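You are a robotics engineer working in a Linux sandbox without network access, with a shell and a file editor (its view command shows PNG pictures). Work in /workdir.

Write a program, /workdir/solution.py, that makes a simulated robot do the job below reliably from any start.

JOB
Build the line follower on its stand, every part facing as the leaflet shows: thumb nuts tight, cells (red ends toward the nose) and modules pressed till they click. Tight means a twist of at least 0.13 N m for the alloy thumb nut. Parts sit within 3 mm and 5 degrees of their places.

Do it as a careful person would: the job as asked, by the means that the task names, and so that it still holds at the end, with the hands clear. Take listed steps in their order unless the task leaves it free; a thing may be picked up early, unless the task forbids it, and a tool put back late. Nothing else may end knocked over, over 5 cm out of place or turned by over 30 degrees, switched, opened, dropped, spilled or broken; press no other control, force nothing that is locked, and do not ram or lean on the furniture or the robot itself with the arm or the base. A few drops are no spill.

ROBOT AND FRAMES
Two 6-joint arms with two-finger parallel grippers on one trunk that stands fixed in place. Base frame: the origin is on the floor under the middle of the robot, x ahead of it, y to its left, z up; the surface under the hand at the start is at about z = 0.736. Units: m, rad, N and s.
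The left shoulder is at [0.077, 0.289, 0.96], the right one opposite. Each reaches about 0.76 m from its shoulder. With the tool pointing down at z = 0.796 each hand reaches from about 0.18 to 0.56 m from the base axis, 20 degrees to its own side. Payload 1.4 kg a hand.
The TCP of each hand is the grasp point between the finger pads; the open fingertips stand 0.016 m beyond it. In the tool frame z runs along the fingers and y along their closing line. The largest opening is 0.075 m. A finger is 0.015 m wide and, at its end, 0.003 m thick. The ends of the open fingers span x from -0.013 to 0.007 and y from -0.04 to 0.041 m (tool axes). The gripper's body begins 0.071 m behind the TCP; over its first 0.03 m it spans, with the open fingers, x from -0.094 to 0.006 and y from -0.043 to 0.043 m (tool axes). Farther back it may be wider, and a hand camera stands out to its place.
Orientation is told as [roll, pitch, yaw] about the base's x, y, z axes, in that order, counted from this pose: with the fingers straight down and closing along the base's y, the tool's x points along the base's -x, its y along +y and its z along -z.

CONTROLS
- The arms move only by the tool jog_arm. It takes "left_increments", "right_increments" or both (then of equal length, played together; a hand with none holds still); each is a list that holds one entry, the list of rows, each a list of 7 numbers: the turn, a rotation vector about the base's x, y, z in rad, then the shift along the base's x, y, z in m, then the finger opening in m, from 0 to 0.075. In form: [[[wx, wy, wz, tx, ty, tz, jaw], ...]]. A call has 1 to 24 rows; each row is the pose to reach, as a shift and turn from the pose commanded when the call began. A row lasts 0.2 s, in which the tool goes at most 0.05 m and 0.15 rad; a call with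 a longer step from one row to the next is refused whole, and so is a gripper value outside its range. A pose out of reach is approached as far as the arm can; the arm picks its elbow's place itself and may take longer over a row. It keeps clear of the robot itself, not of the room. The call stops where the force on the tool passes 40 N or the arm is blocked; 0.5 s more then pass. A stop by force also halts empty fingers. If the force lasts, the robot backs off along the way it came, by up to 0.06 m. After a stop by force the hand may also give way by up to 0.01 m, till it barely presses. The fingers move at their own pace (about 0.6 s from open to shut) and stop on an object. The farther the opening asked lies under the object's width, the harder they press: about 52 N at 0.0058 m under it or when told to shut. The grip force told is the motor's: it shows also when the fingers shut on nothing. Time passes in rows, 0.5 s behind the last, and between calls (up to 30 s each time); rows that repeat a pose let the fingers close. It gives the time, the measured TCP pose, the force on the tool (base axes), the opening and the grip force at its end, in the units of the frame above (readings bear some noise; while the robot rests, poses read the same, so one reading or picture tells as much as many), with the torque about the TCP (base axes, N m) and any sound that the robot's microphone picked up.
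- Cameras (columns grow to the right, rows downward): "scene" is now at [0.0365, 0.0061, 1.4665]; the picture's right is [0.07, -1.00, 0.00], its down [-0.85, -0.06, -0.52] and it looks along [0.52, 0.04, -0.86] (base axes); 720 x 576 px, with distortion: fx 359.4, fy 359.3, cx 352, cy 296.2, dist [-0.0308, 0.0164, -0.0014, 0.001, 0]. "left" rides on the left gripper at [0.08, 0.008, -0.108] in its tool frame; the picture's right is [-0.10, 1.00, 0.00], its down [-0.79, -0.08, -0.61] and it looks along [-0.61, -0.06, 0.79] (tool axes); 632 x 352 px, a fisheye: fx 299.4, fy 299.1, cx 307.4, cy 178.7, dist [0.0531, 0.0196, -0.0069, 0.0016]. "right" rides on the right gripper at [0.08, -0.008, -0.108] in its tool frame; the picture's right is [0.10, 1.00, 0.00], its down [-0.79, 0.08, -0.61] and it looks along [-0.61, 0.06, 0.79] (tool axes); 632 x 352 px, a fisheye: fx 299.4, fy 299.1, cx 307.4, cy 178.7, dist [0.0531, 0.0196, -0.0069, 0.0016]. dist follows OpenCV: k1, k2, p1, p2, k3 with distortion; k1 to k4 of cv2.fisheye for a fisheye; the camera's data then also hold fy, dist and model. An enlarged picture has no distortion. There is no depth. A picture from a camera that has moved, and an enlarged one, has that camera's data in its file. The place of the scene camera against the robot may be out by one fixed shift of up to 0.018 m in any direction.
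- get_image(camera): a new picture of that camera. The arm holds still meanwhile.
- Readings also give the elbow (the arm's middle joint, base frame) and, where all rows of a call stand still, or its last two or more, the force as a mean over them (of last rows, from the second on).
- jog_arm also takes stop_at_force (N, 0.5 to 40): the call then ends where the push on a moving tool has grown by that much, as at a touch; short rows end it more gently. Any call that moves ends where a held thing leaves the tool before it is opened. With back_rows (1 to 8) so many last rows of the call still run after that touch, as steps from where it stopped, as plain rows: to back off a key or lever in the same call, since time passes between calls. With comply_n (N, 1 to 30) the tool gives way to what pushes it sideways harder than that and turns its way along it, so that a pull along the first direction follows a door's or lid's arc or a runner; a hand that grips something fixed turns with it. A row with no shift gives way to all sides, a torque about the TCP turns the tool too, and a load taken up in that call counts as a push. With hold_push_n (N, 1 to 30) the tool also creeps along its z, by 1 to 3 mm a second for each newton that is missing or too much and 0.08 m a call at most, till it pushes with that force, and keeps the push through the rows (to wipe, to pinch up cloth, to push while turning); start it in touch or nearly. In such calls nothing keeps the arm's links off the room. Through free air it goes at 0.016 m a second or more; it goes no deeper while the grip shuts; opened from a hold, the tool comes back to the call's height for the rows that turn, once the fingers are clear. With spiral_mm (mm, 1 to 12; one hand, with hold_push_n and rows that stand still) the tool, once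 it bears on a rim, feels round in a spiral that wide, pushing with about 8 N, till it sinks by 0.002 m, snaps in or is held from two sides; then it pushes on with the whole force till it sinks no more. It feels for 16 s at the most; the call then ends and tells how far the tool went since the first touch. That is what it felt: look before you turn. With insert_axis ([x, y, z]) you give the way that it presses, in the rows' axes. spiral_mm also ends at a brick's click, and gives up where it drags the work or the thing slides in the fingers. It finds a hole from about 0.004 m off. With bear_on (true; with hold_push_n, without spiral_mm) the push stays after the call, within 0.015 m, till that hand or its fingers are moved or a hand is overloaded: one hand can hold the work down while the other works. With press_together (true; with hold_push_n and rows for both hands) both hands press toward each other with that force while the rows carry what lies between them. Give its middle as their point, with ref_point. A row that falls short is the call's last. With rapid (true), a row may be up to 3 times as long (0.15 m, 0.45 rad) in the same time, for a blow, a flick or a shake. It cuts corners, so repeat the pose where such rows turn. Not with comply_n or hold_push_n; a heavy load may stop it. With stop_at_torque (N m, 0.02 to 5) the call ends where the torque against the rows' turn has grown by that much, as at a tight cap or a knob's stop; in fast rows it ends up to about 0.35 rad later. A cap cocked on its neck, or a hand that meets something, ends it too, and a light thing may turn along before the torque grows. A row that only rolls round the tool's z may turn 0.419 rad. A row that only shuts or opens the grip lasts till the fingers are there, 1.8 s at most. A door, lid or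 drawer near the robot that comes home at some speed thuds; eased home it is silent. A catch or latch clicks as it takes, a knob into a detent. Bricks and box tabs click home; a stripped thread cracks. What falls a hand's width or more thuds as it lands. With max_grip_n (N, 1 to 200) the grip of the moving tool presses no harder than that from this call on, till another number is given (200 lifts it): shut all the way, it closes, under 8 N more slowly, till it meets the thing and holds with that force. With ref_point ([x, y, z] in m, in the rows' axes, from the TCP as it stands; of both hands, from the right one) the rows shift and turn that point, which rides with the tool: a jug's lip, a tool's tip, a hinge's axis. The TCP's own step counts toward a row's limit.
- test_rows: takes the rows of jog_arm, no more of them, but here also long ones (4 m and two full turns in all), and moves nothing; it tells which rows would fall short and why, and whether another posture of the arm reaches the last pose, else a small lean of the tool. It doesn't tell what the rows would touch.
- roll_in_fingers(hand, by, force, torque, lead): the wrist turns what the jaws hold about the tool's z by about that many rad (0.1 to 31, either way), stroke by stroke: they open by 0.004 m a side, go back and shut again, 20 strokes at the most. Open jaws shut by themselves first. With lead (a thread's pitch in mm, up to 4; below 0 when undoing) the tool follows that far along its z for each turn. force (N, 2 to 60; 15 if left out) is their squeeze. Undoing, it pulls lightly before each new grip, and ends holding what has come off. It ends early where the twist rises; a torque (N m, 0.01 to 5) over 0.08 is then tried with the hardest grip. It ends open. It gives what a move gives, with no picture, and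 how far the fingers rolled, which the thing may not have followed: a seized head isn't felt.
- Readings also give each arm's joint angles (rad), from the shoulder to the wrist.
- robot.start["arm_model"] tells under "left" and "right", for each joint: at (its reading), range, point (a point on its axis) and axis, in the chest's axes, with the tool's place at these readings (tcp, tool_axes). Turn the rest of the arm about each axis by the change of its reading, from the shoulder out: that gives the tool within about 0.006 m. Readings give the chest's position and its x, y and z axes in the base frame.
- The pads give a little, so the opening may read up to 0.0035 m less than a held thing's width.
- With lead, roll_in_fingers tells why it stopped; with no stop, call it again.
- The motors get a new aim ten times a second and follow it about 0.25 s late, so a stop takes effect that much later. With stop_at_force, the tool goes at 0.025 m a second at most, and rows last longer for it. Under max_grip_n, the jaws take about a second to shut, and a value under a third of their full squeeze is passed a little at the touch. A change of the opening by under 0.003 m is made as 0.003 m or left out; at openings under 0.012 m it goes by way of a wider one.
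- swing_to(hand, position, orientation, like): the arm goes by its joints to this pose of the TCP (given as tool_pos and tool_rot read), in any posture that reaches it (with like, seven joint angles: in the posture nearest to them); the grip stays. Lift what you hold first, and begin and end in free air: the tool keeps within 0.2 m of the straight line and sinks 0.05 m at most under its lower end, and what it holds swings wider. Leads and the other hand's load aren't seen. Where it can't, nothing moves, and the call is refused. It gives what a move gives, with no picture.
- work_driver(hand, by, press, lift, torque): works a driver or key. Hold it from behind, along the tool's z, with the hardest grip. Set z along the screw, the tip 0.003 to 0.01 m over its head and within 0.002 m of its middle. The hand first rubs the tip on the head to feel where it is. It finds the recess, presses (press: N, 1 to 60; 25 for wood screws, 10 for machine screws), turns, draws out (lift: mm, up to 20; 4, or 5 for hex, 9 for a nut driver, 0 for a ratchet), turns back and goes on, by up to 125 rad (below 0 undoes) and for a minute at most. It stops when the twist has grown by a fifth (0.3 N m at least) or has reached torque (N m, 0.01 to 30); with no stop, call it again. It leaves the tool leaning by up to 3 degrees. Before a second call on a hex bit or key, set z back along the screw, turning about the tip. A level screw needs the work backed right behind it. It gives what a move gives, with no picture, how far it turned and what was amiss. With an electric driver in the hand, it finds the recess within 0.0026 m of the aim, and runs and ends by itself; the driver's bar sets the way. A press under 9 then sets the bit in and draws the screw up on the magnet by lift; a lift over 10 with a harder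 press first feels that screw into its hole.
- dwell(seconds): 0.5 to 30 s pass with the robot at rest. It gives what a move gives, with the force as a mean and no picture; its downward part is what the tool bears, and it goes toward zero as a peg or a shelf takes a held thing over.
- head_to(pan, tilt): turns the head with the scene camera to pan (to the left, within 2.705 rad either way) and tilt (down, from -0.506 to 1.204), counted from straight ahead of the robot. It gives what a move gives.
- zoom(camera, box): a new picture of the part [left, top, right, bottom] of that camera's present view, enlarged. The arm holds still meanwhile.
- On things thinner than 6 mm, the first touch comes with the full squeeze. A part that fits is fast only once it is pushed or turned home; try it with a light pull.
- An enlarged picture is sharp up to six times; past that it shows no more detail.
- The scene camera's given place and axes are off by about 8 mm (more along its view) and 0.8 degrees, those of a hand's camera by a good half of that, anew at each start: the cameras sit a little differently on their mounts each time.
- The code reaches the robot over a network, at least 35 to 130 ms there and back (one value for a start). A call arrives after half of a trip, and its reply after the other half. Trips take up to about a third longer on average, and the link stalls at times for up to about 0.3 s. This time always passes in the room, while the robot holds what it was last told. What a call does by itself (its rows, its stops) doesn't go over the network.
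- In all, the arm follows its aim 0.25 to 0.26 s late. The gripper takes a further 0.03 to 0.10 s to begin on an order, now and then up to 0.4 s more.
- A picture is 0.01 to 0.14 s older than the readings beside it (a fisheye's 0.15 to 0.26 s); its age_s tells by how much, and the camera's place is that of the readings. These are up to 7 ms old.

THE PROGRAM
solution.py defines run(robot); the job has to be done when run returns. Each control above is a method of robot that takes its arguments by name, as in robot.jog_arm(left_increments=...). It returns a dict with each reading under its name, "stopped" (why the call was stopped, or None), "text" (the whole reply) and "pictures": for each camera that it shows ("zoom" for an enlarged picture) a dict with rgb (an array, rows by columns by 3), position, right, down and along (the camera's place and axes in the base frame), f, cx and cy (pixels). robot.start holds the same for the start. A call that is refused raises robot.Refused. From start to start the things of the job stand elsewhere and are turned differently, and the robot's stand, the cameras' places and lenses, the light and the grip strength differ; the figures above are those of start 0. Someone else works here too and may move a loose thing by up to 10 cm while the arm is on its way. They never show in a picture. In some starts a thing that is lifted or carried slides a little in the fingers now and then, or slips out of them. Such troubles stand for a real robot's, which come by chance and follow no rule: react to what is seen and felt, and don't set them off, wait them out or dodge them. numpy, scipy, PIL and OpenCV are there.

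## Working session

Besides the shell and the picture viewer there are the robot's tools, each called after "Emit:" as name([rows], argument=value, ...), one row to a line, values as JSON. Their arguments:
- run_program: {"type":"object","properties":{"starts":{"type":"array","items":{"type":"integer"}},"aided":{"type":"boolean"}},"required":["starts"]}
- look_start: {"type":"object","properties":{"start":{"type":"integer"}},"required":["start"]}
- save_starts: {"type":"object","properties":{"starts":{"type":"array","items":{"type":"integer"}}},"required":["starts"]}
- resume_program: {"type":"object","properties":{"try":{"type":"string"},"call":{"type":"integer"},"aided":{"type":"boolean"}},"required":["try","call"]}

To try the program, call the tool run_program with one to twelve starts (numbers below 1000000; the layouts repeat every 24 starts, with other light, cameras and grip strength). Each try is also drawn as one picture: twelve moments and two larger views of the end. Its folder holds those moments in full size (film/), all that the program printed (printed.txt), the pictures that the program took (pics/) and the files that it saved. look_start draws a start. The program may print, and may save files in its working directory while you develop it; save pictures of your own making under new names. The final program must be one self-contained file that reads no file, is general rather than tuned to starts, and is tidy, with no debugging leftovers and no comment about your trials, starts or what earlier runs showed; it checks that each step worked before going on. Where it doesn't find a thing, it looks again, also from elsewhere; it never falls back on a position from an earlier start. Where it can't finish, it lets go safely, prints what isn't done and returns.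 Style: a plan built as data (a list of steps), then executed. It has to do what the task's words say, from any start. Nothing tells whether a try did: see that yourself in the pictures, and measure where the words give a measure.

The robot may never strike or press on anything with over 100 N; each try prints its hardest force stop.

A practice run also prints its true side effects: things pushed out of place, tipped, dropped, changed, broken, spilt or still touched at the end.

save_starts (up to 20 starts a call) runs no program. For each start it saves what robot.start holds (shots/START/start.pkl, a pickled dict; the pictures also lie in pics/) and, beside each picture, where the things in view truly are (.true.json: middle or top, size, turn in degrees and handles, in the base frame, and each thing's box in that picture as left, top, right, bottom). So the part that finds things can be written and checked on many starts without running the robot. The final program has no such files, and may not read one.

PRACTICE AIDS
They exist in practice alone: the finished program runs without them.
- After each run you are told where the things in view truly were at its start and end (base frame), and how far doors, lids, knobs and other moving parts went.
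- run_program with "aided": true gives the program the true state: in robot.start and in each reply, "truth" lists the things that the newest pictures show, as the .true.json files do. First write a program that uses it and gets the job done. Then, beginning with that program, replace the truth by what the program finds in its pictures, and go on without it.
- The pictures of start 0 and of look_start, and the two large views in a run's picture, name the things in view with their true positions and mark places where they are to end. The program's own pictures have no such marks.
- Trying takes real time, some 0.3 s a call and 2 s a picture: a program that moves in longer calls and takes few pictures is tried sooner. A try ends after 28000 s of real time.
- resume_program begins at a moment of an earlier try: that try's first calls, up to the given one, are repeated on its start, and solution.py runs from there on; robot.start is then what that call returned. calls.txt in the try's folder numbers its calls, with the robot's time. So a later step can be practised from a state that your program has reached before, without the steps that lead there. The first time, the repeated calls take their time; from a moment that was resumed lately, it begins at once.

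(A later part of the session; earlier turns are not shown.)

```bash
cd /workdir/dev; cat src/i_search.py src/l_fit.py
```

```text
# ----------------------------------------------------------------------------
# Searching for parts
# ----------------------------------------------------------------------------

SEARCH_GRID = np.mgrid[-0.58:0.585:0.01, -0.34:0.285:0.01, 0:0.005:0.01][..., 0].transpose(1, 2, 0)
SURVEY_DISTANCE = 0.29


def credible(found, view, known):
    """A nut has no telling colour, so it has to show its outline and must not be a known one seen again.

    Tipped over and seen from the side, it also has to show its flutes, as any two straight edges would fit it.
    The deck is not believed to be overturned, as its plain underside fits a picture of its top just as well.
    """
    if found.kind in MAIN_COLOURS:
        return found.kind != "deck" or found.pose[2, 2] > 0
    eye, axis = view.pose[:3, 3], found.pose[:3, 2]
    sight = unit(apply(found.pose, SOLIDS[found.kind].middle) - eye)
    again = any(part.kind == found.kind and norm(np.cross(sight, part.middle - eye)) < 0.009 for part in known)
    sidelong = abs(axis[2]) < 0.97 and abs(axis @ sight) < 0.75
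    return found.match > 0.35 and not again and (not sidelong or fluting(view, found.pose) > 1.6)


def study(shop, hand, place, kinds, width, part=None):
    """Take a close view of a place and tell what lies there; a known part is first tried where it should be."""
    view = hand.view(place, width)
    others = shop.landmarks(part) + [known.body for known in shop.parts if known is not part and not known.fitted
                                     and not known.on_rest] + hand.bodies()
    scale = max(2, round(view.f * MM / norm(place - view.pose[:3, 3])))
    novelty, terrain = Novelty(view, others, scale, 15), shop.support(part)
    expected = part and confirm(novelty, others, part.kind, part.pose, terrain)
    findings = [expected] if part else []
    if not (part and part.on_rest and expected.match > 0.48):
        findings += identify(novelty, others, place, kinds, terrain)
    findings = [found for found in findings if credible(found, view, set(shop.parts) - {part})]
    for found in findings[:2]:
        findings += [confirm(novelty, others, found.kind, pose, terrain) for pose in overturned(found.kind, found.pose)]
    certain = {found.kind for found in findings if found.sound and found.match > SURE}
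    findings = [found for found in findings if found.sound or found.kind not in certain]
    best = max(findings, key=lambda found: found.worth * (1.06 if found is expected else 1), default=None)
    say('study', place / MM, [(f.kind[:4], int(np.degrees(np.arccos(np.clip(f.pose[2, 2], -1, 1)))), int(max(f.evidence, -9999)), int(f.area), round(float(f.match), 2)) for f in ([best] + findings[:3] if best else [])])  #D
    snap('study', view, [(SOLIDS[best.kind], best.pose)] if best else others, others)  #D
    if not (best and best.sound):
        shop.hunches += [best] if best and best.kind in MAIN_COLOURS and min(best.match, best.shown) > 0.52 else []
        fair = part and best and expected.match > (0.38 if part.kind in MAIN_COLOURS else 0.48) and expected.shown > 0.4
        best = expected if fair and (expected.worth > 0.6 * best.worth or expected.match > 1.5 * best.match) else None
    if best is None:
        return None
    if best.kind == "buzzer":
        best.pose = turned_buzzer(view, best.pose, others, (part or best).pose)
    return best


def turned_buzzer(view, pose, others, earlier):
    """A buzzer looks alike after a quarter turn but for its strips; if they do not show, the earlier pose decides."""
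    across, along = strip_gap(view, pose, others)
    say('strips', across, along)  #D
    wrong = across > along + 0.06 if across else along < 0.04 if along else abs(pose[:3, 0] @ earlier[:3, 0]) < 0.7
    return pose @ frame(rot_z(np.pi / 2)) if wrong else pose


def take_stock(shop, hand, view):
    """Find lost parts where they last were or among what stands out in a wide view; gives the cells that it covers."""
    novelty = Novelty(view, shop.landmarks() + shop.clutter() + shop.room + hand.bodies(), 2, 8)

    def in_sight(points):
        x, y, z = np.moveaxis(apply(inverse(view.pose), points), -1, 0)
        return (np.abs(x) < 0.85 * z) & (y > -1.4 * z) & (np.linalg.norm(points - view.pose[:3, 3], axis=-1) < 0.42)

    strayed = [part for part in shop.lost if part.pose is not None]
    for part in strayed:
        if in_sight(part.middle):
            regain(shop, study(shop, hand, part.middle, [], part.solid.span + 0.06, part))
    for _, spot in novelty.spots({MAIN_COLOURS[part.kind] for part in strayed if part.kind in MAIN_COLOURS})[:16]:
        known = any(np.min(np.linalg.norm(apply(part.pose, outer_points(part.kind))[:, :2] - spot[:2], axis=1)) < 0.009
                    for part in shop.parts)
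        if shop.lost and in_sight(spot) and not known:
            kinds = {part.kind for part in shop.lost + shop.parts if not (part.fitted or part.on_rest)}
            regain(shop, study(shop, hand, spot, sorted(kinds), 0.1 if kinds <= set(LOOSE) else 0.2))
    for spot in novelty.glints()[:3]:
        fallen = [part for part in strayed if part in shop.lost and part.middle[2] > STRAY_HEIGHT]
        if in_sight(spot) and any(part.kind == "thumb nut" for part in fallen):
            regain(shop, study(shop, hand, spot, ["thumb nut"], 0.1))
    open_ground = cv2.erode((novelty.depth > 0.15).astype(np.uint8), np.ones((9, 9))) > 0
    pixels = view.project(SEARCH_GRID + [0, 0, 0.005])
    at = tuple(np.clip(pixels / 2, 0, np.array(novelty.shape[::-1]) - 1).astype(int).T[::-1].transpose(0, 2, 1))
    unhidden = np.linalg.norm(novelty.points[at] - SEARCH_GRID, axis=-1) < 0.03
    return view.inside(pixels, 10) & open_ground[at] & unhidden & in_sight(SEARCH_GRID)


def survey(shop, hand, q, point):
    hand.jaw = 0.015
    shop.travel(hand, q)
    view = shop.look(hand, point, 0.66)
    if not view.oriented and len(hand.calibration.sightings) < 3:
        return np.zeros(SEARCH_GRID.shape[:2], bool)
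    return take_stock(shop, hand, view)


def search(shop, first_views=()):
    """Look, from ever new places, where lost parts are likeliest to be, until all are found.

    In the end a fair sighting has to do for a sure one; every part is looked at again before it is gripped.
    """
    free = within_reach(SEARCH_GRID) & (shop.ground.height(SEARCH_GRID) < 0.01)
    x, y = SEARCH_GRID[..., 0], SEARCH_GRID[..., 1]
    hope = np.where((np.abs(x) < 0.51) & (y > -0.29) & (y < 0.18), 1.0, 0.15)
    for part in shop.lost:
        if part.pose is not None:
            hope += 20 * np.exp(-np.sum((SEARCH_GRID - part.middle)[..., :2] ** 2, axis=-1) / 0.11 ** 2)
    hope, cameras, shop.hunches = hope * free, [], []
    for hand, point in first_views:
        hope[survey(shop, hand, shop.viewpoint(point, SURVEY_DISTANCE, [hand])[1], point)] *= 0.05
    for turn in range(16):
        if not shop.lost:
            return
        point = SEARCH_GRID[np.unravel_index(np.argmax(cv2.GaussianBlur(hope, (0, 0), 5) * free), hope.shape)]
        hope *= 1 - 0.5 * np.exp(-np.sum((SEARCH_GRID - point) ** 2, axis=-1) / 0.06 ** 2)
        try:
            hand, q = shop.viewpoint(point, SURVEY_DISTANCE - 0.05 * (turn > 5), shop.hands, 0.4 * (turn > 5), cameras)
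        except Trouble:
            continue
        hope[survey(shop, hand, q, point)] *= 0.05
        cameras = cameras[-3:] + [hand.camera[:3, 3]]
    for hunch in sorted(shop.hunches, key=lambda hunch: -hunch.match):
        if any(part.kind == hunch.kind for part in shop.lost):
            regain(shop, hunch)


def lose(shop, part):
    if part in shop.parts:
        shop.parts.remove(part)
    shop.lost.append(Part(part.kind, part.pose))


def regain(shop, found):
    """A finding takes the place of a lost part of its kind, or else of one that was seen less surely.

    Only a part that has gone astray can lie on top of other things.
    """
    if found is None:
        return
    on_bench = apply(found.pose, SOLIDS[found.kind].corners)[:, 2].min() < 0.006
    missing = [part for part in shop.lost if part.kind == found.kind and (on_bench or part.pose is not None)]
    doubtful = [part for part in shop.parts if part.kind == found.kind and on_bench and part.match < found.match - 0.1]
    for stock, rivals in ((shop.lost, missing), (shop.parts, doubtful)):
        if rivals:
            stock.remove(min(rivals, key=lambda part: part.match))
            shop.parts.append(Part(found.kind, found.pose, match=found.match))
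            return


def locate(shop, hand, part, guesses, seat=None):
    """Find a part on the chassis from guesses of its pose; tells whether it shows.

    One view tells little of its distance, so if it seems to be below its seat, it is in truth that much nearer.
    """
    others = [known.body for known in shop.parts if known is not part] + shop.fixtures
    view = shop.look(hand, part.middle, max(0.13, part.solid.span + 0.04), part)
    others += hand.bodies(view.pose @ inverse(hand.mount))
    fits = [(fit_edges([view], [(part.solid, start)], others, part.middle, stiffness(1.5 * DEG, MM), (12, 6, 3),
                       spacing=4), start)
            for start in guesses]
    fit, start = max(fits, key=lambda item: item[0].match)
    say('  located', part.kind, fit.match, fmt(twist_of(fit.motion @ start @ inverse(guesses[0]), part.middle)))  #D
    snap('located', view, [(part.solid, fit.motion @ start)], others)  #D
    if fit.match > 0.4:
        part.pose = fit.motion @ start
        sight = part.middle - view.pose[:3, 3]
        sunk = 0.0 if seat is None else max(0.0, (apply(seat, part.solid.middle) - part.middle)[2])
        part.pose = shift(*sunk * sight / sight[2]) @ part.pose
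    return fit.match > 0.4


def shows(shop, hand, part):
    """Whether a part is seen about where it is thought to lie; if so, its pose is put right."""
    if part.on_chassis and locate(shop, hand, part, [part.pose]):
        return True
    kinds = sorted({other.kind for other in [part, *shop.lost]})
    found = study(shop, hand, part.middle, kinds, max(0.11, part.solid.span + 0.05), part)
    if not found or found.kind != part.kind:
        return False
    part.pose, part.match = found.pose, 1.0
    return True


def check_on(shop, hand, part):
    """Look at a part that a hand hovers over, and from above if it does not show; else it counts as lost."""
    hovering = hand.q
    shop.look(hand, part.middle, 0.4)
    if shows(shop, hand, part):
        return
    shop.travel(hand, shop.viewpoint(part.middle, CLOSE_DISTANCE, [hand])[1])
    wide = shop.look(hand, part.middle, 0.45)
    if not shows(shop, hand, part):
        lose(shop, part)
        take_stock(shop, hand, wide)
        raise Trouble(f"the {part.kind} is no longer where it was")
    say('SEEN FROM ABOVE', part.kind)  #D
    shop.travel(hand, hovering)
    shop.look(hand, part.middle, 0.4)
# ----------------------------------------------------------------------------
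# Fitting a held part to its seat
# ----------------------------------------------------------------------------

ABOVE_GATE = 3.2 * MM
SHOULDER = np.eye(6)[1]
PRESSES = (19, 26, 31, 35, 37)
PRESSED_AT = {"range sensor": (3.9, 0, 30), "driver": (0, -3, 11)}
FEELING = np.array([(0, 0), (1.2, 0), (-1.2, 0), (0, 0.6), (0, -0.6), (2.2, 0)]) * MM


@dataclass(frozen=True)
class Gate:
    """A narrow place on a part's way down (mm and degrees): how high above the seat it is, how far
    the part may be off there along x and y and turned about each axis, how far aside it is best led,
    how far below it the part has surely passed, by how much the part seems farther off than it is,
    how much of a benefit of the doubt its height gets after each vain try, on which side a wall guides it,
    and how low it can come without a click."""
    height: float
    play: tuple
    turns: tuple
    aside: tuple = (0, 0)
    through: float = 1.8
    beyond: float = 0.5
    benefit: float = 0.0
    wall: tuple = (0, 0)
    lowest: float = -np.inf

    def gauge(self, slant):
        """What counts is how far a part is from the slanted line along which it will be dipped."""
        skew = np.eye(6)
        skew[3:5, 5] = -slant[:2]
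        return skew / np.r_[np.radians(self.turns), np.multiply([*self.play, 2.0], MM)][:, None]


def height_over(hand, goal):
    middle = hand.held.solid.middle
    return apply(hand.load, middle)[2] - apply(goal, middle)[2]


def felt_at(hand, pose):
    """Where the held part is if it rests as high as a pose: pictures show its direction well, but not its distance."""
    sight = unit(apply(hand.load, hand.held.solid.middle) - hand.camera[:3, 3])
    return shift(*height_over(hand, pose) * sight / max(-sight[2], 0.45)) @ hand.load


def watch(shop, hand):
    """Look at the held part near its seat, where there is no room to make up for a big slide."""
    hold = hand.hold
    inspect(shop, hand)
    slide = difference(hand.hold, hold)
    if norm(slide[:3]) > 6 * DEG or norm(slide[3:]) > 4 * MM:
        raise Trouble(f"the {hand.held.kind} has slid in the fingers")


def line_up(shop, hand, target, point, gauge):
    """Bring the held part to a pose: roughly at first, and finely once the camera has seen it close by."""
    for _ in range(3):
        hand.settle(target @ inverse(hand.hold), point, gauge / 3, 2)
        watch(shop, hand)
        miss = twist_of(target @ inverse(hand.load), point)
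        say('  line up', fmt(miss), gauge @ miss)  #D
        if norm(miss[3:]) < 5 * MM:
            break
    hand.settle(target @ inverse(hand.hold), point, gauge, 8)
    say('  lined  ', gauge @ twist_of(target @ inverse(hand.load), point))  #D


def rub(hand, target, point, gate, width):
    """Let a part that bears lightly on a rim wander round a pose below it, so that it can drop in."""
    angles = np.arange(1, 15) * np.pi / 3.5
    sizes = width * np.minimum(1, np.linspace(4, 0.5, len(angles)))
    twists = [np.r_[0, 0, 0.5 * gate.turns[2] * DEG * np.sin(1.5 * angle), MM * np.cos(angle), MM * np.sin(angle), 0]
              for angle in angles]
    path = [hand.joints(motion(size * twist, point) @ target @ inverse(hand.hold))
            for size, twist in zip(sizes, twists)]
    hand.send(hand.aims_along(hand.q, [*path, hand.joints(target @ inverse(hand.hold))])[0])


def dip(hand, point, fall, depth):
    """Lower a point by a fall and slowly on by a depth, with the shoulder alone: so its way is known best."""
    turns = (fall + depth * np.array([0, 0.45, 1, 1])) / -hand.calibration.jacobian(hand.q, point)[5, 1]
    hand.send(list(hand.aim_for(hand.q + np.outer(turns, SHOULDER), SHOULDER)))


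def dipping_line(hand, point):
    """How a point moves when the shoulder alone lifts it by one unit."""
    swing = hand.calibration.jacobian(hand.q, point)[3:, 1]
    return swing / swing[2]


def touch_stud(shop, hand, top):
    """Set a nut on top of its stud, a little aside, to feel how it sits in the fingers."""
    for side in SIDES * 2:
        rest = shift(*side * 4 * MM * unit(hand.pose[:3, 1] * [1, 1, 0])) @ top
        start = shift(*6 * MM * dipping_line(hand, rest[:3, 3])) @ rest @ inverse(hand.hold)
        hand.approach(start)
        hand.settle(start, rest[:3, 3], np.diag(1 / np.r_[0.05, 0.05, 0.1, 1.5 * MM, 1.5 * MM, 3 * MM]))
        dip(hand, rest[:3, 3], height_over(hand, top), 9 * MM)
        watch(shop, hand)
        felt = felt_at(hand, top)
        touched = 2 * MM < norm((felt - top)[:2, 3]) < 6.5 * MM
        say('  touched', touched, fmt(difference(hand.load, top)), fmt(difference(felt, top))[3:], hand.force)  #D
        if touched:
            hand.hold = hand.first_hold = inverse(hand.pose) @ felt
            return
        hand.follow(hand.line(shift(z=8 * MM - height_over(hand, top)) @ hand.pose, 0.002))
    raise Trouble("the thumb nut does not meet its stud")


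def pass_gates(shop, hand, goal, gates, floor=0.0):
    """Lead the held part through the last of some gates, and through the others whenever it is above them."""
    *upper, gate = gates
    sight = unit((apply(hand.load, hand.held.solid.middle) - hand.camera[:3, 3]) * [1, 1, 0])
    way = shift(*(gate.aside + gate.beyond * sight[:2]) * MM) @ goal
    height, ready = gate.height * MM, gate.height * MM + ABOVE_GATE
    point = apply(way, hand.held.solid.middle * [1, 1, 0]) + height * UP
    depth = min(height - floor + 0.5 * MM, 4.5 * MM)
    mark = height - min(0.4 * depth, gate.through * MM)

    def passed():
        astray = norm(twist_of(hand.load @ inverse(way), point)[3:5])
        return height_over(hand, goal) < mark and astray < 5.5 * MM

    for toward, across in FEELING:
        if not passed() and height_over(hand, goal) < ready - 2 * MM:
            hand.follow(hand.line(shift(z=ready + MM - height_over(hand, goal)) @ hand.pose, 0.002))
        if upper and height_over(hand, goal) > ready + 2.5 * MM:
            pass_gates(shop, hand, goal, upper, ready)
        if passed():
            return
        slant, offset = dipping_line(hand, point), toward * sight + across * np.cross(UP, sight)
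        start = shift(*(offset + height * UP + ABOVE_GATE * slant)) @ way
        if height_over(hand, start) > 2.5 * MM:
            hand.approach(start @ inverse(hand.hold))
        line_up(shop, hand, start, point, gate.gauge(slant))
        dip(hand, point, height_over(hand, goal) - height, depth)
        say('  dipped', fmt(difference(hand.load, goal)), 'gate', gate.height, hand.force)  #D
        if height_over(hand, goal) > height - 0.75 * depth:
            watch(shop, hand)
            say('  seen  ', fmt(difference(hand.load, goal)))  #D
        for width in (1.5, 3):
            if not passed():
                rub(hand, shift(*np.multiply(gate.wall, width * MM), height - depth) @ way, point, gate, width)
                watch(shop, hand)
                say('  rubbed', fmt(difference(hand.load, goal)))  #D
        mark += gate.benefit * MM
    if not passed():
        raise Trouble(f"the {hand.held.kind} does not go into its seat")


def press(hand, point, force):
    hand.bear_down(point, force * np.array([0.3, 0.6, 0.85, 1, 1, 1, 1, 0.6, 0.25, 0]))


def press_home(shop, hand, goal, gates):
    """Press harder and harder until the part clicks, and then once more, as its seat may have a second catch."""
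    for force in PRESSES:
        clicked = hand.clicks
        press(hand, apply(hand.load, hand.held.solid.middle), force)
        say('  pressed', force, hand.clicks, fmt(difference(hand.load, goal)), hand.force)  #D
        if clicked:
            return
        if not hand.clicks:
            inspect(shop, hand)
            if height_over(hand, goal) < gates[-1].lowest * MM:
                say('  too low', fmt(difference(hand.load, goal)))  #D
                hand.hold = hand.first_hold = inverse(hand.pose) @ felt_at(hand, shift(z=gates[-1].lowest * MM) @ goal)
            miss = difference(hand.load, goal)
            say('  seen  ', fmt(miss))  #D
            if norm(miss[3:5]) > 1.1 * MM or norm(miss[:3]) > 4 * DEG:
                hand.follow(hand.line(shift(z=gates[-1].height * MM + ABOVE_GATE - miss[5]) @ hand.pose, 0.002))
                pass_gates(shop, hand, goal, gates)


def prodding_pose(shop, part, point):
    """The hand and the pose, as upright as may be, in which the fingertips stand on a point of a part."""
    azimuths = (0, np.pi) if part.kind == "range sensor" else np.arange(12) * np.pi / 6
    turns = np.array([rot_z(azimuth) @ rot_y(lean * DEG) @ rot_x(cant * DEG) @ TOOL_DOWN
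                      for azimuth in azimuths for lean in range(-30, 31, 10) for cant in (-12, 0, 12)])
    tools, terrain = frame(turns, point - turns @ TIP), shop.terrain(part)
    grips = Grips(tools, *np.outer([PROD, 0, PROD], np.ones(len(tools))))
    askew = 20 * tools[:, 2, 1] ** 2 - Terrain([part.body]).clearance(apply(tools, opened(FINGERTIPS, PROD)), 2) / MM
    costs = {hand: holds(hand, tools[None], grips, terrain, care=12)[0][0] + askew + (hand is not shop.working)
             for hand in shop.hands}
    hand = min(costs, key=lambda hand: costs[hand].min())
    if not np.isfinite(costs[hand].min()):
        raise Trouble(f"the {part.kind} cannot be pressed from above")
    return hand, tools[costs[hand].argmin()]


def press_from_above(shop, part, goal):
    """Where the pads slide before a part clicks, the fingertips are set on top of it; gives the hand that did it."""
    spot = np.array(PRESSED_AT.get(part.kind, (0, 0, 10))) * MM
    hand, tool = prodding_pose(shop, part, apply(goal, spot))
    hand.jaw, hand.clicks = PROD, 0
    shop.travel(hand, hand.joints(shift(z=HOVER + 0.01) @ tool))
    guesses = [shift(z=height * MM) @ goal for height in (2, 7)]
    if not locate(shop, hand, part, guesses, goal) or norm((part.middle - apply(goal, part.solid.middle))[:2]) > 3 * MM:
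        raise Trouble(f"the {part.kind} does not lie in the mouth of its seat")
    point = apply(part.pose, spot)
    tool = shift(*(point - apply(tool, TIP))) @ tool
    tool = shift(z=-Terrain([part.body]).clearance(apply(tool, opened(FINGERTIPS, PROD)))) @ tool
    hand.approach(shift(z=3 * MM) @ tool)
    hand.settle(shift(z=3 * MM) @ tool, point, np.diag(1 / np.r_[0.05, 0.05, 0.05, MM, MM, 2 * MM]))
    hand.approach(shift(z=-MM) @ tool)
    for force in PRESSES:
        clicked = hand.clicks
        press(hand, point, force)
        say('  prodded', force, hand.clicks, fmt(difference(hand.pose, tool)), hand.force)  #D
        if clicked:
            break
    withdraw(hand)
    if not hand.clicks:
        raise Trouble(f"the {part.kind} does not click")
    return hand


def bed_down(shop, hand, goal, gates):
    """Rub a part down that hangs a little above its seat; if that lifts it out, it is led in again.

    It may be let go only when it is nearer to its seat than to its last gate, as it could still be resting on that.
    """
    for width in (1.5, 3, 1.5):
        if height_over(hand, goal) > 1.5 * MM:
            rub(hand, shift(z=-1.5 * MM) @ goal, apply(goal, hand.held.solid.middle), gates[-1], width)
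            inspect(shop, hand)
            say('  bedded', fmt(difference(hand.load, goal)), hand.force)  #D
            pass_gates(shop, hand, goal, gates)
    if height_over(hand, goal) > gates[-1].height * MM / 2:
        raise Trouble(f"the {hand.held.kind} does not go all the way down")


def insert(shop, hand, goal, gates):
    """Lead the held part down through its gates until it rests."""
    margin = 0.014 + 2 * np.sqrt(hand.calibration.doubt(hand.joints(goal @ inverse(hand.hold)))[5, 5])
    above = shift(*gates[0].aside * np.full(2, MM), gates[0].height * MM + margin) @ goal
    shop.travel(hand, hand.joints(above @ inverse(hand.hold)))
    inspect(shop, hand, 0.2)
    if hand.held.thread:
        touch_stud(shop, hand, shift(z=gates[0].height * MM) @ goal)
    hand.clicks = 0
    pass_gates(shop, hand, goal, gates)
    if height_over(hand, goal) > 1.5 * MM:
        hand.approach(shift(z=-0.5 * MM) @ goal @ inverse(hand.hold))
    say('  down', fmt(difference(hand.load, goal)), hand.force)  #D
```

```bash
cd /workdir/dev; cat L; cat z11.py; ./L 071_start179 170 | head -150
```

```text
#!/bin/bash
# L run [filter]
cat /workdir/runs/$1*/log.txt | sed 's/  */ /g; s/np.float64//g; s/array//g; s/\.\([0-9]\)[0-9]\{8,\}/.\1/g; s/\[ /[/g; s/ \]/]/g' | cut -c1-${2:-260}
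DROP = dict(armed=False, rng=None)
_travel = Workshop.travel
def _dropping_travel(self, hand, q):
    if hand.held and DROP['armed'] and norm(hand.calibration.pose(q)[:3, 3] - hand.pose[:3, 3]) > 0.08 and DROP['rng'].random() < 0.75:
        DROP['armed'] = False; DROP['now'] = hand
    _travel(self, hand, q)
_follow = Arm.follow
def _dropping_follow(self, path, **o):
    if DROP.get('now') is not self: return _follow(self, path, **o)
    DROP['now'] = None; rng = DROP['rng']
    k = int(rng.integers(3, max(4, len(path) - 1))); kind = self.held.kind
    aims = self.aims_along(self.q, path)[0][:k + 2]; aims += aims[-1:]
    say('DROP', kind, 'row', k, 'of', len(path))
    self.send(aims, [self.jaw] * k + [min(OPEN, self.width + 0.006)] * (len(aims) - k), rapid=True)
    say('  dropped at', apply(self.load, self.held.solid.middle) / MM)
    self.gap = 0.0
    raise Trouble(f'practice drop of the {kind}')
Workshop.travel, Arm.follow = _dropping_travel, _dropping_follow
_carry_out = carry_out
def carry_out(shop, step):
    if DROP.get('step') is not step: DROP.update(step=step, armed=PLAN.index(step) in DROP['steps'])
    _carry_out(shop, step)
_say = say
def say(*a, show=False): _say(*a, show=show and 'practice' not in str(a))
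def experiment(robot):
    DROP['rng'] = np.random.default_rng(int(abs(robot.start['left_tool_pos'][0]) * 1e6) + int(time.time()))
    DROP['steps'] = range(15)
    shop = begin(robot)
    do_steps(shop, [i for i, step in enumerate(PLAN) if not fitted_in(shop, step)], 9)
[1 0s] board 0.77 
[9 10s] travel left 6 to [-318.39 -400.77 337.58] miss [0.04 -0.05 0.22 1.22 -3.45 0.29] None
[11 14s] travel right 8 to [184.24 -54.72 160.28] miss [0.48 0.38 -0.41 0.64 2.36 0.72] None
[12 14s] look 0.85 901 [-1.67 -0.79 1.05 22.12 2.38 -11.17]
[13 14s] study [237.91 -156.47 -5.] [('rang', 90, 1714, 1362, 0.64), ('rang', 90, 1714, 1362, 0.64), ('rang', 90, 1263, 1323, 0.36), ('cont', 0, 1171, 1002, 0.08)]
[14 14s] study [131.71 94.71 7.] [('line', 0, 867, 409, 0.68), ('line', 0, 867, 409, 0.68), ('line', 0, 864, 407, 0.68), ('line', 138, 566, 433, 0.22)]
[15 14s] study [-38.91 -85.03 7.] [('thum', 0, 930, 474, 0.95), ('thum', 0, 930, 474, 0.95), ('thum', 0, 926, 471, 0.94), ('thum', 179, 833, 468, 0.69)]
[16 14s] study [131.69 -142.88 -5.] [('line', 2, 392, 477, 0.48), ('line', 2, 392, 477, 0.48), ('line', 3, 389, 477, 0.46), ('thum', 43, 322, 338, 0.46)]
[17 14s] study [246.78 -30.06 7.] [('driv', 0, 499, 338, 0.89), ('driv', 0, 499, 338, 0.89), ('driv', 64, 366, 294, 0.21), ('driv', 65, 245, 327, 0.3)]
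[18 14s] study [135.12 -3.91 7.] [('thum', 175, -407, 295, 0.46), ('thum', 1, -387, 311, 0.38), ('thum', 175, -407, 295, 0.46)]
[19 49s] travel right 7 to [401.97 -109.24 170.97] miss [-0.15 -0.26 0.13 1.7 -0.33 -0.78] None
[20 49s] look 0.76 273 [0.34 0.28 0.04 -1.72 3.24 -1.21]
[21 49s] study [249.04 -34.37 7.] [('driv', 0, 1293, 782, 0.81), ('driv', 0, 1293, 782, 0.81), ('driv', 0, 1292, 782, 0.84), ('thum', 0, 156, 397, 0.43)]
[22 49s] study [479.84 -59.72 -5.] [('cont', 0, 959, 487, 0.68), ('cont', 0, 959, 487, 0.68), ('cont', 0, 959, 487, 0.66), ('cont', 0, 717, 629, 0.47)]
[23 49s] study [454.75 60.35 -5.] [('buzz', 0, 561, 305, 0.8), ('buzz', 0, 561, 305, 0.8), ('buzz', 0, 561, 305, 0.79), ('buzz', 0, 565, 314, 0.75)]
[23 49s] strips 0.0 0.36
[24 63s] travel right 7 to [315.14 58.76 161.78] miss [0.18 0.46 -0.02 -1.39 0.71 2.21] None
[25 63s] look 0.81 702 [-0.17 0.1 0.04 -0.11 -2.24 0.43]
[26 63s] study [134.83 5.96 7.] []
[27 69s] travel right 11 to [393.54 -264.95 321.56] miss [-0.5 -0.2 0. 0.29 -3.25 -0.78] None
[29 73s] travel left 14 to [-60.88 -128.76 163.58] miss [-0.13 0.14 -0.34 -0.08 0.38 0.3] None
[30 73s] look 0.77 884 [1.56 0.65 0.02 26.1 0.18 -8.08]
[31 73s] study [-240.07 -142.41 -1.46] [('cell', 25, 2523, 1653, 0.82), ('cell', 25, 2523, 1653, 0.82), ('cell', 21, 2514, 1659, 0.8), ('cell', 18, 2184, 1589, 0.48)]
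[32 73s] study [-211.89 -70.33 7.] [('cell', 1, 2955, 1512, 0.83), ('cell', 1, 2955, 1512, 0.83), ('cell', 11, 2693, 1430, 0.64), ('cell', 15, 2299, 1553, 0.57)]
[33 73s] study [95.25 -50.56 7.] [('thum', 94, -212, 206, 0.64), ('thum', 87, -208, 207, 0.6), ('thum', 39, -292, 279, 0.51), ('thum', 175, -241, 302, 0.47)]
[34 105s] travel left 8 to [-304.69 -123.52 162.59] miss [-0.22 0.28 0.27 -3.62 -2.27 0.27] None
[35 105s] look 0.77 338 [0.1 -0.19 0.08 0.74 -3.73 0.42]
[36 105s] study [-135.24 23.22 7.] [('thum', 73, 178, 246, 0.55), ('thum', 73, 178, 246, 0.55), ('line', 53, 174, 233, 0.11), ('thum', 179, 77, 251, 0.51)]
[37 105s] study [-340.14 28.64 7.] []
[38 105s] study [-338.28 52.97 7.] []
[39 144s] travel left 6 to [-170.5 -4.11 146.77] miss [0.96 -0.19 -0.42 4.11 3.09 2.06] None
[40 144s] look 0.86 566 [-0.13 0.02 -0.08 1.01 -0.83 -0.52]
[41 144s] study [-239.88 3.62 7.] [('thum', 173, -179, 263, 0.43), ('thum', 6, -173, 271, 0.43), ('line', 89, -129, 153, 0.08), ('thum', 173, -179, 263, 0.43)]
[42 163s] travel left 14 to [-298.02 -399.24 330.18] miss [-0.2 -0.18 0.33 0.94 -2.15 -0.63] None
[44 167s] travel right 9 to [440.77 -27.49 168.97] miss [0.38 -0.22 0.12 1.01 2.14 0.42] None
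[45 167s] look 0.76 141 [-0.22 -0.41 -0.05 0.72 -0.55 0.54]
[46 167s] study [475.11 -50.37 -5.] [('cont', 0, 1611, 896, 0.69), ('cont', 0, 1611, 896, 0.69), ('cont', 0, 1210, 894, 0.49), ('cont', 177, 1028, 895, 0.21)]
[47 174s] travel right 9 to [392.88 -267.02 322.07] miss [-0.33 0.2 -0.09 -0.54 -4.01 -0.12] None
[49 178s] travel left 14 to [-435.69 22.59 124.63] miss [0.9 0.33 -0.4 -1.24 2.79 1.97] None
[50 178s] look 0.61 175 [0.02 0.06 0.07 -1.08 -0.28 0.18]
[51 178s] study [-343.14 5.64 7.] [('thum', 164, -214, 309, 0.56), ('thum', 170, -211, 310, 0.5), ('thum', 12, -237, 311, 0.47), ('thum', 0, -305, 309, 0.4)]
[52 184s] travel left 14 to [-298.78 -400.41 331.72] miss [-0.22 -0.09 0.45 0.44 -2.54 -0.02] None
[54 187s] travel right 7 to [251.49 -283.65 169.86] miss [-0.21 0.12 0.03 -0.86 0.04 -0.98] None
[55 187s] look 0.77 332 [0.04 -0.1 0.06 0.23 0.08 0.19]
[56 187s] study [279.35 -262.39 -5.] [('thum', 0, 270, 279, 0.88), ('thum', 0, 270, 279, 0.88), ('thum', 0, 270, 279, 0.88), ('thum', 179, 266, 278, 0.63)]
[57 193s] travel right 16 to [517.38 202.09 144.84] miss [2.32 -0.32 -0.33 3.11 7.17 8.94] None
[58 193s] look 0.17 9 [0. 0. 0. 0. 0. 0.]
[59 198s] travel right 15 to [545.37 -321.61 168.96] miss [-0.6 0.01 0.11 0.04 -2.04 0.41] None
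[60 198s] look 1.0 21 [0.08 0.19 -0. 0.49 0.1 0.14]
[61 198s] study [459.8 -291. -5.] [('rang', 99, 1538, 1219, 0.04), ('rang', 99, 1538, 1219, 0.04), ('rang', 99, 1529, 1205, 0.01), ('rang', 99, 1434, 1136, 0.01)]
[62 204s] travel right 8 to [393.09 -264.14 324.44] miss [-0.08 0.32 -0.07 -0.63 -1.67 1.56] None
[64 208s] travel left 11 to [-96.74 -150.95 166.5] miss [0.28 -0.09 0.17 1.21 2.02 0.15] None
[65 208s] look 0.83 636 [0.34 0.17 0. -0.62 0.71 -0.47]
[66 208s] study [16.66 -34.29 7.] []
[67 208s] study [96.02 -52.04 7.] [('thum', 7, -348, 379, 0.56), ('thum', 175, -269, 379, 0.52), ('thum', 2, -330, 386, 0.52), ('thum', 73, -186, 378, 0.45)]
[68 208s] study [27.99 -103.15 7.] [('thum', 0, 1, 323, 0.92), ('thum', 0, 1, 323, 0.92), ('thum', 0, 2, 322, 0.92)]
[68 208s] PARTS rang [236. -155. -4.] line [132. 94. 7.] thum [-38. -86. 6.] line [131. -142. -2.] driv [250. -36. 9.] buzz [454. 60. -3.] cell [-236. -143. 8.] cell [-21
[68 208s] start line sensor 12.5 right width 16.0 32.0 skew 0.0 along [0.04 0.5 -0.87] tip [0. -1.63 4.47] 145
[69 228s] travel left 11 to [-298.6 -399.7 332.62] miss [-0.08 0.29 -0.22 1.27 -2.59 0.72] None
[71 233s] travel right 15 to [129.4 90.55 50.63] miss [0.7 0.46 -0. -2.05 3.09 2.34] None
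[72 233s] look 0.84 717 [0.12 0.12 -0.07 -1.11 0.02 0.71]
[73 233s] study [131.94 93.8 7.01] [('line', 0, 396, 215, 0.87), ('line', 0, 396, 215, 0.87), ('line', 0, 396, 215, 0.87)]
[73 233s] found off by [-0.01 -0. -0.12 0.09 0.08 0.03]
[74 236s] at grip [0.29 0.2 0. -1.19 0.18 0.09]
[75 237s] nudge [0. 0. 0. 0. 3.17 -10.05] [0. 0.24 -1.45 0.07 1.24 -8.59] 
[75 237s] settled [0.36 -0.08 0.4 -0.8 0.56 0.43] [-2.52 4. -1.37]
[76 239s] gripped 14.8 of 16.0 51.2
[78 240s] look 0.87 347 [-0.13 -0.04 -0.05 0.39 -0.14 -0.19]
[78 240s] held 0.62 [-0.05 0.72 0.15 -0.36 -0.03 0.07]
[78 240s] stop 9.21 False [20. -210. -4.95] tilt 0.0 along [-0.45 0.26 -0.86] 32.0
[79 245s] travel right 14 to [27.9 -214.49 22.75] miss [-0.42 -0.3 -0.1 2.36 -1.25 -3.79] None
[80 245s] look 0.76 338 [0.18 0. -0.03 -0.24 -0.05 1.04]
[80 245s] held 0.59 [0.04 -0.14 -0.1 -0.03 0.05 -0.07]
[81 247s] put down [0.19 0.25 0.04 -1.7 1.04 1.37] [2.29 -1.3 1.89]
[83 250s] === STEP 0 near drive unit
[83 250s] start drive unit 3.02 left width 60.0 75.0 skew 0.0 along [0. 0.5 -0.87] tip [0. -58.12 -7.86] 1
[84 255s] travel right 15 to [393.81 -264.33 323.93] miss [-0.34 -0.32 0.5 -0.25 -2.79 0.11] None
[86 259s] travel left 15 to [-219.21 -15.79 66.99] miss [0.1 0.07 0.22 -2.11 -0.08 -1.51] None
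[87 259s] look 0.65 553 [-0.09 0.08 -0.12 0.78 0.56 -0.28]
[88 259s] study [-217.1 17.64 32.5] [('driv', 96, 1668, 2461, 0.89), ('driv', 96, 1668, 2461, 0.89), ('driv', 88, 1115, 1976, 0.69)]
[88 259s] found off by [2.83 -3.68 0.44 0.34 -31.27 -2.21]
[88 259s] start drive unit 3.1 left width 60.0 75.0 skew 0.0 along [0.05 0.54 -0.84] tip [0. -58.12 -7.86] 1
[89 265s] travel left 6 to [-217.72 -47.78 63.9] miss [0.05 0.26 -0.08 0.97 -0.78 -2.32] None
[90 265s] look 0.78 752 [-0.06 0.04 0.14 -2.62 0.4 -0.26]
[91 265s] study [-216.69 -13.38 31.95] [('driv', 4, 1638, 2489, 0.84), ('driv', 4, 1638, 2489, 0.84)]
[91 265s] found off by [-0.04 0.05 -0.13 0.17 -0.11 -0.03]
[92 267s] at grip [0.71 0.01 0.12 -0.41 2.16 1.58]
[93 269s] nudge [0. 0. 0. 11.46 1.71 1.65] [0. 1.44 -1.97 11.82 2.49 2.36] 
[93 269s] settled [0.08 -0.05 -0.06 -0.05 -0.01 0.4] [-0.45 0.73 -0.9]
[94 270s] gripped 58.5 of 60.0 54.4
[96 272s] look 0.71 136 [-0. 0.03 -0.1 1.17 0.09 0.56]
[96 272s] held 0.91 [-0.89 -0.63 -1.63 0.14 0.16 0.34]
[96 272s] stop 1.15 True [114. -41.16 36.5] tilt 10.0 along [0.17 0.49 -0.86] 75.0
[96 272s] DROP drive unit row 5 of 12
[97 275s] dropped at [68.99 -29.91 119.94]
[97 275s] TROUBLE practice drop of the drive unit
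[98 278s] travel left 14 to [84.58 -164.9 162.27] miss [-0.59 0.7 -0.26 -2.1 -2.74 -1.01] None
[99 278s] look 0.75 922 [0.02 0.1 -0. -0.12 0.59 -0.14]
[100 278s] study [68.99 -29.91 119.94] [('driv', 9, -5865, 3197, 0.1), ('driv', 9, -5865, 3197, 0.1)]
[101 282s] travel left 7 to [-29.73 -4.73 147.06] miss [0.61 -0.58 0.31 -1.8 2.77 2.1] None
[102 282s] look 0.76 564 [0.04 0.06 0.08 -0.94 0.58 -0.09]
[103 282s] study [68.99 -29.91 119.94] [('driv', 10, -2064, 1132, 0.07), ('driv', 10, -2064, 1132, 0.07)]
[104 282s] study [-167.27 67.21 7.] [('driv', 90, 4374, 3859, 0.83), ('driv', 90, 4374, 3859, 0.83), ('cont', 145, 1188, 1155, 0.1), ('cont', 145, 1167, 1103, 0.1)]
[104 282s] start drive unit 9.04 left width 24.6 40.6 skew 0.0 along [0.48 0.6 -0.64] tip [2.05 -39.98 -2.44] 43
[105 317s] travel left 12 to [-168.48 54.74 63.26] miss [-0.06 0.08 0.41 -1.64 -0.42 -5.03] None
[106 317s] look 0.62 424 [-0. 0.03 0.13 -0.84 0.85 -0.61]
[107 317s] study [-161.19 62.26 35.24] [('driv', 90, -410, 1779, 0.79), ('driv', 90, -410, 1779, 0.79)]
[107 317s] found off by [-0.05 -0.2 0.56 2.14 1.09 -3.31]
[108 321s] at grip [0.77 -0.13 0.09 -0.29 1.85 2.29]
[109 322s] nudge [-3.24 0. 0. 12.46 -10.4 1.99] [-2.17 0.79 -1.18 13.57 -7.39 0.] 
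[109 322s] settled [0.01 0.15 0.26 -0.03 -0.35 0.2] [-1.1 -0.11 -0.1]
[110 324s] gripped 24.3 of 24.6 54.8
[112 325s] look 0.47 198 [-0.08 0.14 0.08 3.03 -0.71 1.25]
[112 325s] held 0.62 [-0.29 -0.14 0.34 0.15 0.06 -1.51]
[112 325s] stop 7.31 False [169.52 -259.83 15.89] tilt 35.48 along [0.55 -0.44 -0.71] 40.6
[113 331s] travel left 18 to [163.98 -260.15 36.48] miss [-0.63 1.01 0.09 -2.92 -1.94 -7.28] None
[114 331s] look 0.94 55 [-0.04 -0.04 0.02 -0.09 -0.35 -0.06]
[114 331s] held 0.8 [0.05 -0.59 -0.07 -0.66 -0.03 1.15]
[115 333s] put down [0.06 -0.19 0.14 0.56 -0.7 0.36] [-2.48 -5.16 1.49]
[117 335s] start drive unit 1.21 right width 8.0 24.0 skew 0.0 along [0.14 -0.25 -0.96] tip [12.64 -61.5 13.81] 43
[118 340s] travel left 17 to [-298.48 -400.22 330.78] miss [-0.21 0.4 -0.02 -0.39 -2.72 0.1] None
[120 344s] travel right 15 to [194.35 -256.85 63.11] miss [-0.26 -0.05 -0.3 0.61 -0.82 -1.8] None
[121 344s] look 0.6 48 [0.1 -0.08 0.05 -0.03 0.27 -0.09]
[122 344s] study [170.13 -260.48 8.9] [('driv', 38, 2342, 1709, 0.78), ('driv', 38, 2342, 1709, 0.78), ('driv', 85, 2356, 1709, 0.67)]
[122 344s] found off by [-0.15 -0.15 -0.28 5.19 -4.25 1.05]
[122 344s] start drive unit 0.86 right width 8.0 24.0 skew 0.0 along [0.14 -0.26 -0.96] tip [12.64 -61.5 13.81] 43
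[123 348s] travel right 6 to [199.73 -261.25 64.5] miss [-0.23 -0.13 0.08 0.85 -1.08 -1.43] None
[124 348s] look 0.57 39 [0.04 -0.04 0.02 0.02 0.09 -0.03]
[125 348s] study [175.4 -264.66 9.88] [('driv', 38, 2220, 1605, 0.8), ('driv', 38, 2220, 1605, 0.8), ('driv', 85, 2229, 1607, 0.65)]
[125 348s] found off by [-0.18 -0.18 0.12 -0.08 0.25 0.39]
[126 352s] at grip [0.17 0.28 0.03 -0.52 0.95 -0.09]
[126 352s] settled [0.17 0.28 0.03 -0.52 0.95 -0.09] [0.25 0.24 1.2]
[127 353s] gripped 7.5 of 8.0 55.1
[129 354s] look 0.0 0 [0. 0. 0. 0. 0. 0.]
[129 354s] held 0.72 [-0.07 -1.26 -0.33 0.59 0.17 -0.08]
[129 354s] stop 0.0 True [114. -41.16 36.5] tilt 30.0 along [0.02 0. -1.] 24.0
[130 358s] travel right 10 to [132.61 -74.67 96.4] miss [-0.51 -0.67 0.15 1.27 -1.94 -3.62] None
[131 358s] look 0.08 29 [0. 0. 0. 0. 0. 0.]
[131 358s] held 0.75 [-0.02 3.38 0.39 0.6 -0.07 0.19]
[133 360s] look 0.08 36 [0. 0. 0. 0. 0. 0.]
[133 360s] held 0.76 [0.1 0.09 -0.03 0.08 -0.01 0.]
[133 360s] line up [0.19 -0.05 -0.19 -0.12 1.35 1.34] [0.09 -0.02 -0.09 0.08 0.69 0.67]
[133 360s] lined [0.09 -0.02 -0.09 0.08 0.69 0.67]
[134 362s] dipped [-0.91 -0.52 0.18 0.88 -5.41 19.93] gate 26 [2.43 -2.99 0.08]
[136 365s] nudge [0. -2.6 0. -8.06 11.14 0.] [0. -0.42 -1.21 1.36 5.73 0.] 
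[137 366s] nudge [0. 0. 0. -8.25 5.76 0.] [0. 0.09 -0.26 -2.89 2.99 0.06] 
[138 366s] look 0.13 52 [0. 0. 0. 0. 0. 0.]
[138 366s] held 0.71 [-0.07 -0.07 0.13 -0.1 -0.02 0.]
[138 366s] line up [-0.07 0.53 -0.02 -0.38 1.1 0.81] [-0.07 0.18 -0.02 -0.24 1.76 0.41]
[139 368s] nudge [0. 0. 0. 0. 3.17 -11.12] [0. 1.21 -0.6 3.62 2.78 -4.68] 
```

```bash
cd /workdir/dev; cat M C; ls ../runs/071_start179 | head -80 | tr '\n' ' '; ls ../runs/071_start179/pics | sed -n 55,90p | tr '\n' ' '
```

```text
#!/usr/bin/env python
# M run cols size call[_tag]...   (run/call selects another run)
import os,sys;os.chdir('/workdir/dev');sys.path.insert(0,'.')
from lib import *
run,cols,size=sys.argv[1],int(sys.argv[2]),int(sys.argv[3]);ims=[]
for a in sys.argv[4:]:
    r,_,a=a.rpartition('/');r=r or run;n,_,t=a.partition('_');n=int(n);f=open(folder(r)+'/snaps.pkl','rb');S=[]
    try:
        while True:
            x=loads(f)
            if x[0]==n and x[1].startswith(t): S.append(x)
            if x[0]>n: break
    except EOFError: pass
    shop,hand,p=stored(r,n)
    for _,tag,pose,bodies,others in S[-1:] or [(n,'raw',hand.camera,shop.landmarks(),hand.bodies())]:
        im=cv2.resize(overlay(View(p,pose),bodies,others,1,gain=120/(p['rgb'].mean()+5),spacing=4),(size,size),interpolation=cv2.INTER_AREA);cv2.putText(im,f'{n} {tag}',(3,14),0,.5,(0,255,255),1);ims.append(im)
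while len(ims)%cols: ims.append(ims[0]*0)
cv2.imwrite('/workdir/pics/m1.png',np.vstack([np.hstack(ims[i:i+cols]) for i in range(0,len(ims),cols)]))
#!/usr/bin/env python
# C run half call[_tag]...  cropped round the held/first body, raw beside overlay
import os,sys;os.chdir('/workdir/dev');sys.path.insert(0,'.')
from lib import *
run,half=sys.argv[1],int(sys.argv[2]);ims=[]
for a in sys.argv[3:]:
    r,_,a=a.rpartition('/');r=r or run;n,_,t=a.partition('_');n=int(n);f=open(folder(r)+'/snaps.pkl','rb');S=[]
    try:
        while True:
            x=loads(f)
            if x[0]==n and x[1].startswith(t): S.append(x)
            if x[0]>n: break
    except EOFError: pass
    shop,hand,p=stored(r,n)
    _,tag,pose,bodies,others=S[-1];v=View(p,pose);g=120/(p['rgb'].mean()+5)
    c=v.project(apply(bodies[0][1],bodies[0][0].middle)[None]);c=np.clip(np.ravel(c[0])[:2],half,632-half).astype(int)
    k=3;o=overlay(v,bodies,others,k,gain=g,spacing=4);raw=cv2.resize(np.clip(p['rgb'][...,::-1]*g,0,255).astype(np.uint8),None,fx=k,fy=k,interpolation=cv2.INTER_CUBIC)
    cr=[cv2.resize(i[k*(c[1]-half):k*(c[1]+half),k*(c[0]-half):k*(c[0]+half)],(480,480),interpolation=cv2.INTER_AREA) for i in (raw,o)]
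    cv2.putText(cr[0],f'{n} {tag}',(3,14),0,.5,(0,255,255),1);ims.append(np.vstack(cr))
cv2.imwrite('/workdir/pics/m1.png',np.hstack(ims))
calls.txt cp_0068_ready.pkl cp_0083_cleared.pkl cp_0096_held.pkl cp_0129_held.pkl cp_0284_held.pkl cp_0356_held.pkl cp_0446_held.pkl cp_0529_held.pkl cp_0620_held.pkl cp_0722_held.pkl cp_0807_held.pkl film film.png log.pkl log.txt pics printed.txt snaps.pkl solution.py v0002.pkl v0004.pkl v0005.pkl v0007.pkl v0012.pkl v0013.pkl v0014.pkl v0015.pkl v0016.pkl v0017.pkl v0018.pkl v0020.pkl v0021.pkl v0022.pkl v0023.pkl v0025.pkl v0026.pkl v0030.pkl v0031.pkl v0032.pkl v0033.pkl v0035.pkl v0036.pkl v0037.pkl v0038.pkl v0040.pkl v0041.pkl v0045.pkl v0046.pkl v0050.pkl v0051.pkl v0055.pkl v0056.pkl v0058.pkl v0060.pkl v0061.pkl v0065.pkl v0066.pkl v0067.pkl v0068.pkl v0072.pkl v0073.pkl v0078.pkl v0080.pkl v0087.pkl v0088.pkl v0090.pkl v0091.pkl v0096.pkl v0099.pkl v0100.pkl v0102.pkl v0103.pkl v0104.pkl v0106.pkl v0107.pkl v0112.pkl v0114.pkl v0121.pkl v0122.pkl 050_zoom.json 050_zoom.png 052_zoom.json 052_zoom.png 056_zoom.json 056_zoom.png 057_zoom.json 057_zoom.png 062_zoom.json 062_zoom.png 063_zoom.json 063_zoom.png 068_zoom.json 068_zoom.png 069_zoom.json 069_zoom.png 074_zoom.json 074_zoom.png 075_zoom.json 075_zoom.png 077_zoom.json 077_zoom.png 080_zoom.json 080_zoom.png 081_zoom.json 081_zoom.png 085_zoom.json 085_zoom.png 086_zoom.json 086_zoom.png 088_zoom.json 088_zoom.png 089_zoom.json 089_zoom.png 094_zoom.json 094_zoom.png 
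```

```bash
cd /workdir/dev; ./L 071_start179 150 | sed -n '150,$p' | grep -E "TROUBLE|start |stop |look|STEP|dipped|seen" | head -70
```

```text
[147 378s] dipped [-0.59 -0.48 0.13 0.68 -0.85 5.71] gate 7.5 [2.91 -4.43 1.36]
[148 378s] look 0.15 58 [0. 0. 0. 0. 0. 0.]
[148 378s] seen [-0.41 -0.23 0.07 0.47 -0.43 5.98]
[150 383s] look 0.14 57 [0. 0. 0. 0. 0. 0.]
[152 387s] look 0.14 54 [0. 0. 0. 0. 0. 0.]
[155 391s] look 0.12 50 [0. 0. 0. 0. 0. 0.]
[156 393s] dipped [-1.06 -0.01 -0.01 -1.05 0.28 6.03] gate 7.5 [1.07 -2.36 2.28]
[157 393s] look 0.1 40 [0. 0. 0. 0. 0. 0.]
[157 393s] seen [-0.82 0.15 -0.08 -1.18 0.73 6.54]
[159 398s] look 0.12 47 [0. 0. 0. 0. 0. 0.]
[161 403s] look 0.11 46 [0. 0. 0. 0. 0. 0.]
[164 409s] look 0.14 54 [0. 0. 0. 0. 0. 0.]
[168 415s] look 0.07 38 [0. 0. 0. 0. 0. 0.]
[170 418s] dipped [-0.45 0.32 -0.16 -0.34 -3.33 23.56] gate 26 [0.71 0.03 0.9]
[171 418s] look 0.1 42 [0. 0. 0. 0. 0. 0.]
[171 418s] seen [-0.4 0.58 -0.05 -0.89 -2.83 24.17]
[173 423s] look 0.1 41 [0. 0. 0. 0. 0. 0.]
[175 426s] look 0.13 53 [0. 0. 0. 0. 0. 0.]
[180 433s] dipped [-0.31 -0.47 -0.47 0.32 -0.01 6.04] gate 7.5 [3.52 -4.42 1.86]
[181 433s] look 0.13 50 [0. 0. 0. 0. 0. 0.]
[181 433s] seen [-0.11 -0.25 -0.49 0.23 0.38 6.33]
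[183 438s] look 0.1 43 [0. 0. 0. 0. 0. 0.]
[185 442s] look 0.12 49 [0. 0. 0. 0. 0. 0.]
[189 448s] look 0.07 37 [0. 0. 0. 0. 0. 0.]
[191 452s] dipped [-1.55 -0.91 -0.28 1.02 -4.79 17.61] gate 26 [3.33 -4.94 -0.44]
[193 454s] look 0.12 48 [0. 0. 0. 0. 0. 0.]
[195 457s] dipped [-0.27 -0.55 -0.69 -0.02 0.27 6.4] gate 7.5 [1.27 -3.33 1.07]
[196 457s] look 0.12 47 [0. 0. 0. 0. 0. 0.]
[196 457s] seen [-0.12 -0.4 -0.72 -0.39 0.81 6.87]
[198 462s] look 0.11 45 [0. 0. 0. 0. 0. 0.]
[200 466s] look 0.14 53 [0. 0. 0. 0. 0. 0.]
[202 471s] look 0.13 50 [0. 0. 0. 0. 0. 0.]
[204 476s] look 0.13 52 [0. 0. 0. 0. 0. 0.]
[207 479s] look 0.13 51 [0. 0. 0. 0. 0. 0.]
[210 484s] dipped [0.05 0.35 0.13 -0.41 0.03 6.14] gate 7.5 [3.23 -3.45 1.17]
[211 484s] look 0.12 50 [0. 0. 0. 0. 0. 0.]
[211 484s] seen [0.24 0.43 0.13 -0.69 0.51 6.4]
[213 489s] look 0.12 48 [0. 0. 0. 0. 0. 0.]
[215 493s] look 0.11 44 [0. 0. 0. 0. 0. 0.]
[218 497s] look 0.1 42 [0. 0. 0. 0. 0. 0.]
[220 500s] dipped [-0.58 0.25 -0.83 -0.52 0.32 6.05] gate 7.5 [1.56 -2.77 1.88]
[221 500s] look 0.13 50 [0. 0. 0. 0. 0. 0.]
[221 500s] seen [-0.4 0.4 -0.88 -0.68 1. 6.45]
[223 505s] look 0.11 42 [0. 0. 0. 0. 0. 0.]
[225 510s] look 0.12 48 [0. 0. 0. 0. 0. 0.]
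[228 513s] look 0.11 44 [0. 0. 0. 0. 0. 0.]
[230 517s] dipped [-1.03 -0.56 -0.34 1.7 -0.29 5.37] gate 7.5 [3.56 -4.61 1.16]
[231 517s] look 0.14 54 [0. 0. 0. 0. 0. 0.]
[231 517s] seen [-0.73 -0.45 -0.16 1.58 0.13 5.96]
[233 522s] look 0.13 50 [0. 0. 0. 0. 0. 0.]
[235 526s] look 0.12 47 [0. 0. 0. 0. 0. 0.]
[238 530s] look 0.1 41 [0. 0. 0. 0. 0. 0.]
[239 532s] dipped [-0.49 -1.15 -0.04 0.68 -0.19 6.09] gate 7.5 [2. -0.85 2.29]
[240 532s] look 0.12 49 [0. 0. 0. 0. 0. 0.]
[240 532s] seen [-0.29 -1.02 -0.04 0.42 0.43 6.41]
[242 537s] look 0.11 48 [0. 0. 0. 0. 0. 0.]
[244 541s] look 0.11 44 [0. 0. 0. 0. 0. 0.]
[247 545s] look 0.11 44 [0. 0. 0. 0. 0. 0.]
[250 550s] dipped [-0.26 -0.49 -0.75 0.95 0.6 5.73] gate 7.5 [4.21 -4.78 1.16]
[251 550s] look 0.14 54 [0. 0. 0. 0. 0. 0.]
[251 550s] seen [-0.16 -0.23 -0.79 0.69 1.13 6.1]
[253 554s] look 0.12 48 [0. 0. 0. 0. 0. 0.]
[255 559s] look 0.12 46 [0. 0. 0. 0. 0. 0.]
[258 562s] look 0.11 49 [0. 0. 0. 0. 0. 0.]
[260 566s] dipped [-0.55 0.15 -0.54 -1.48 0.34 6.13] gate 7.5 [3.13 -4.5 2.46]
[261 566s] look 0.13 50 [0. 0. 0. 0. 0. 0.]
[261 566s] seen [-0.36 0.31 -0.74 -1.53 0.71 6.65]
[263 571s] look 0.12 49 [0. 0. 0. 0. 0. 0.]
[265 576s] look 0.11 40 [0. 0. 0. 0. 0. 0.]
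[265 576s] TROUBLE the drive unit does not go into its seat
```

```bash
cd /workdir/dev; ./M 071_start179 3 500 129 131 133 148 99 102
```

```text
(no output)
```

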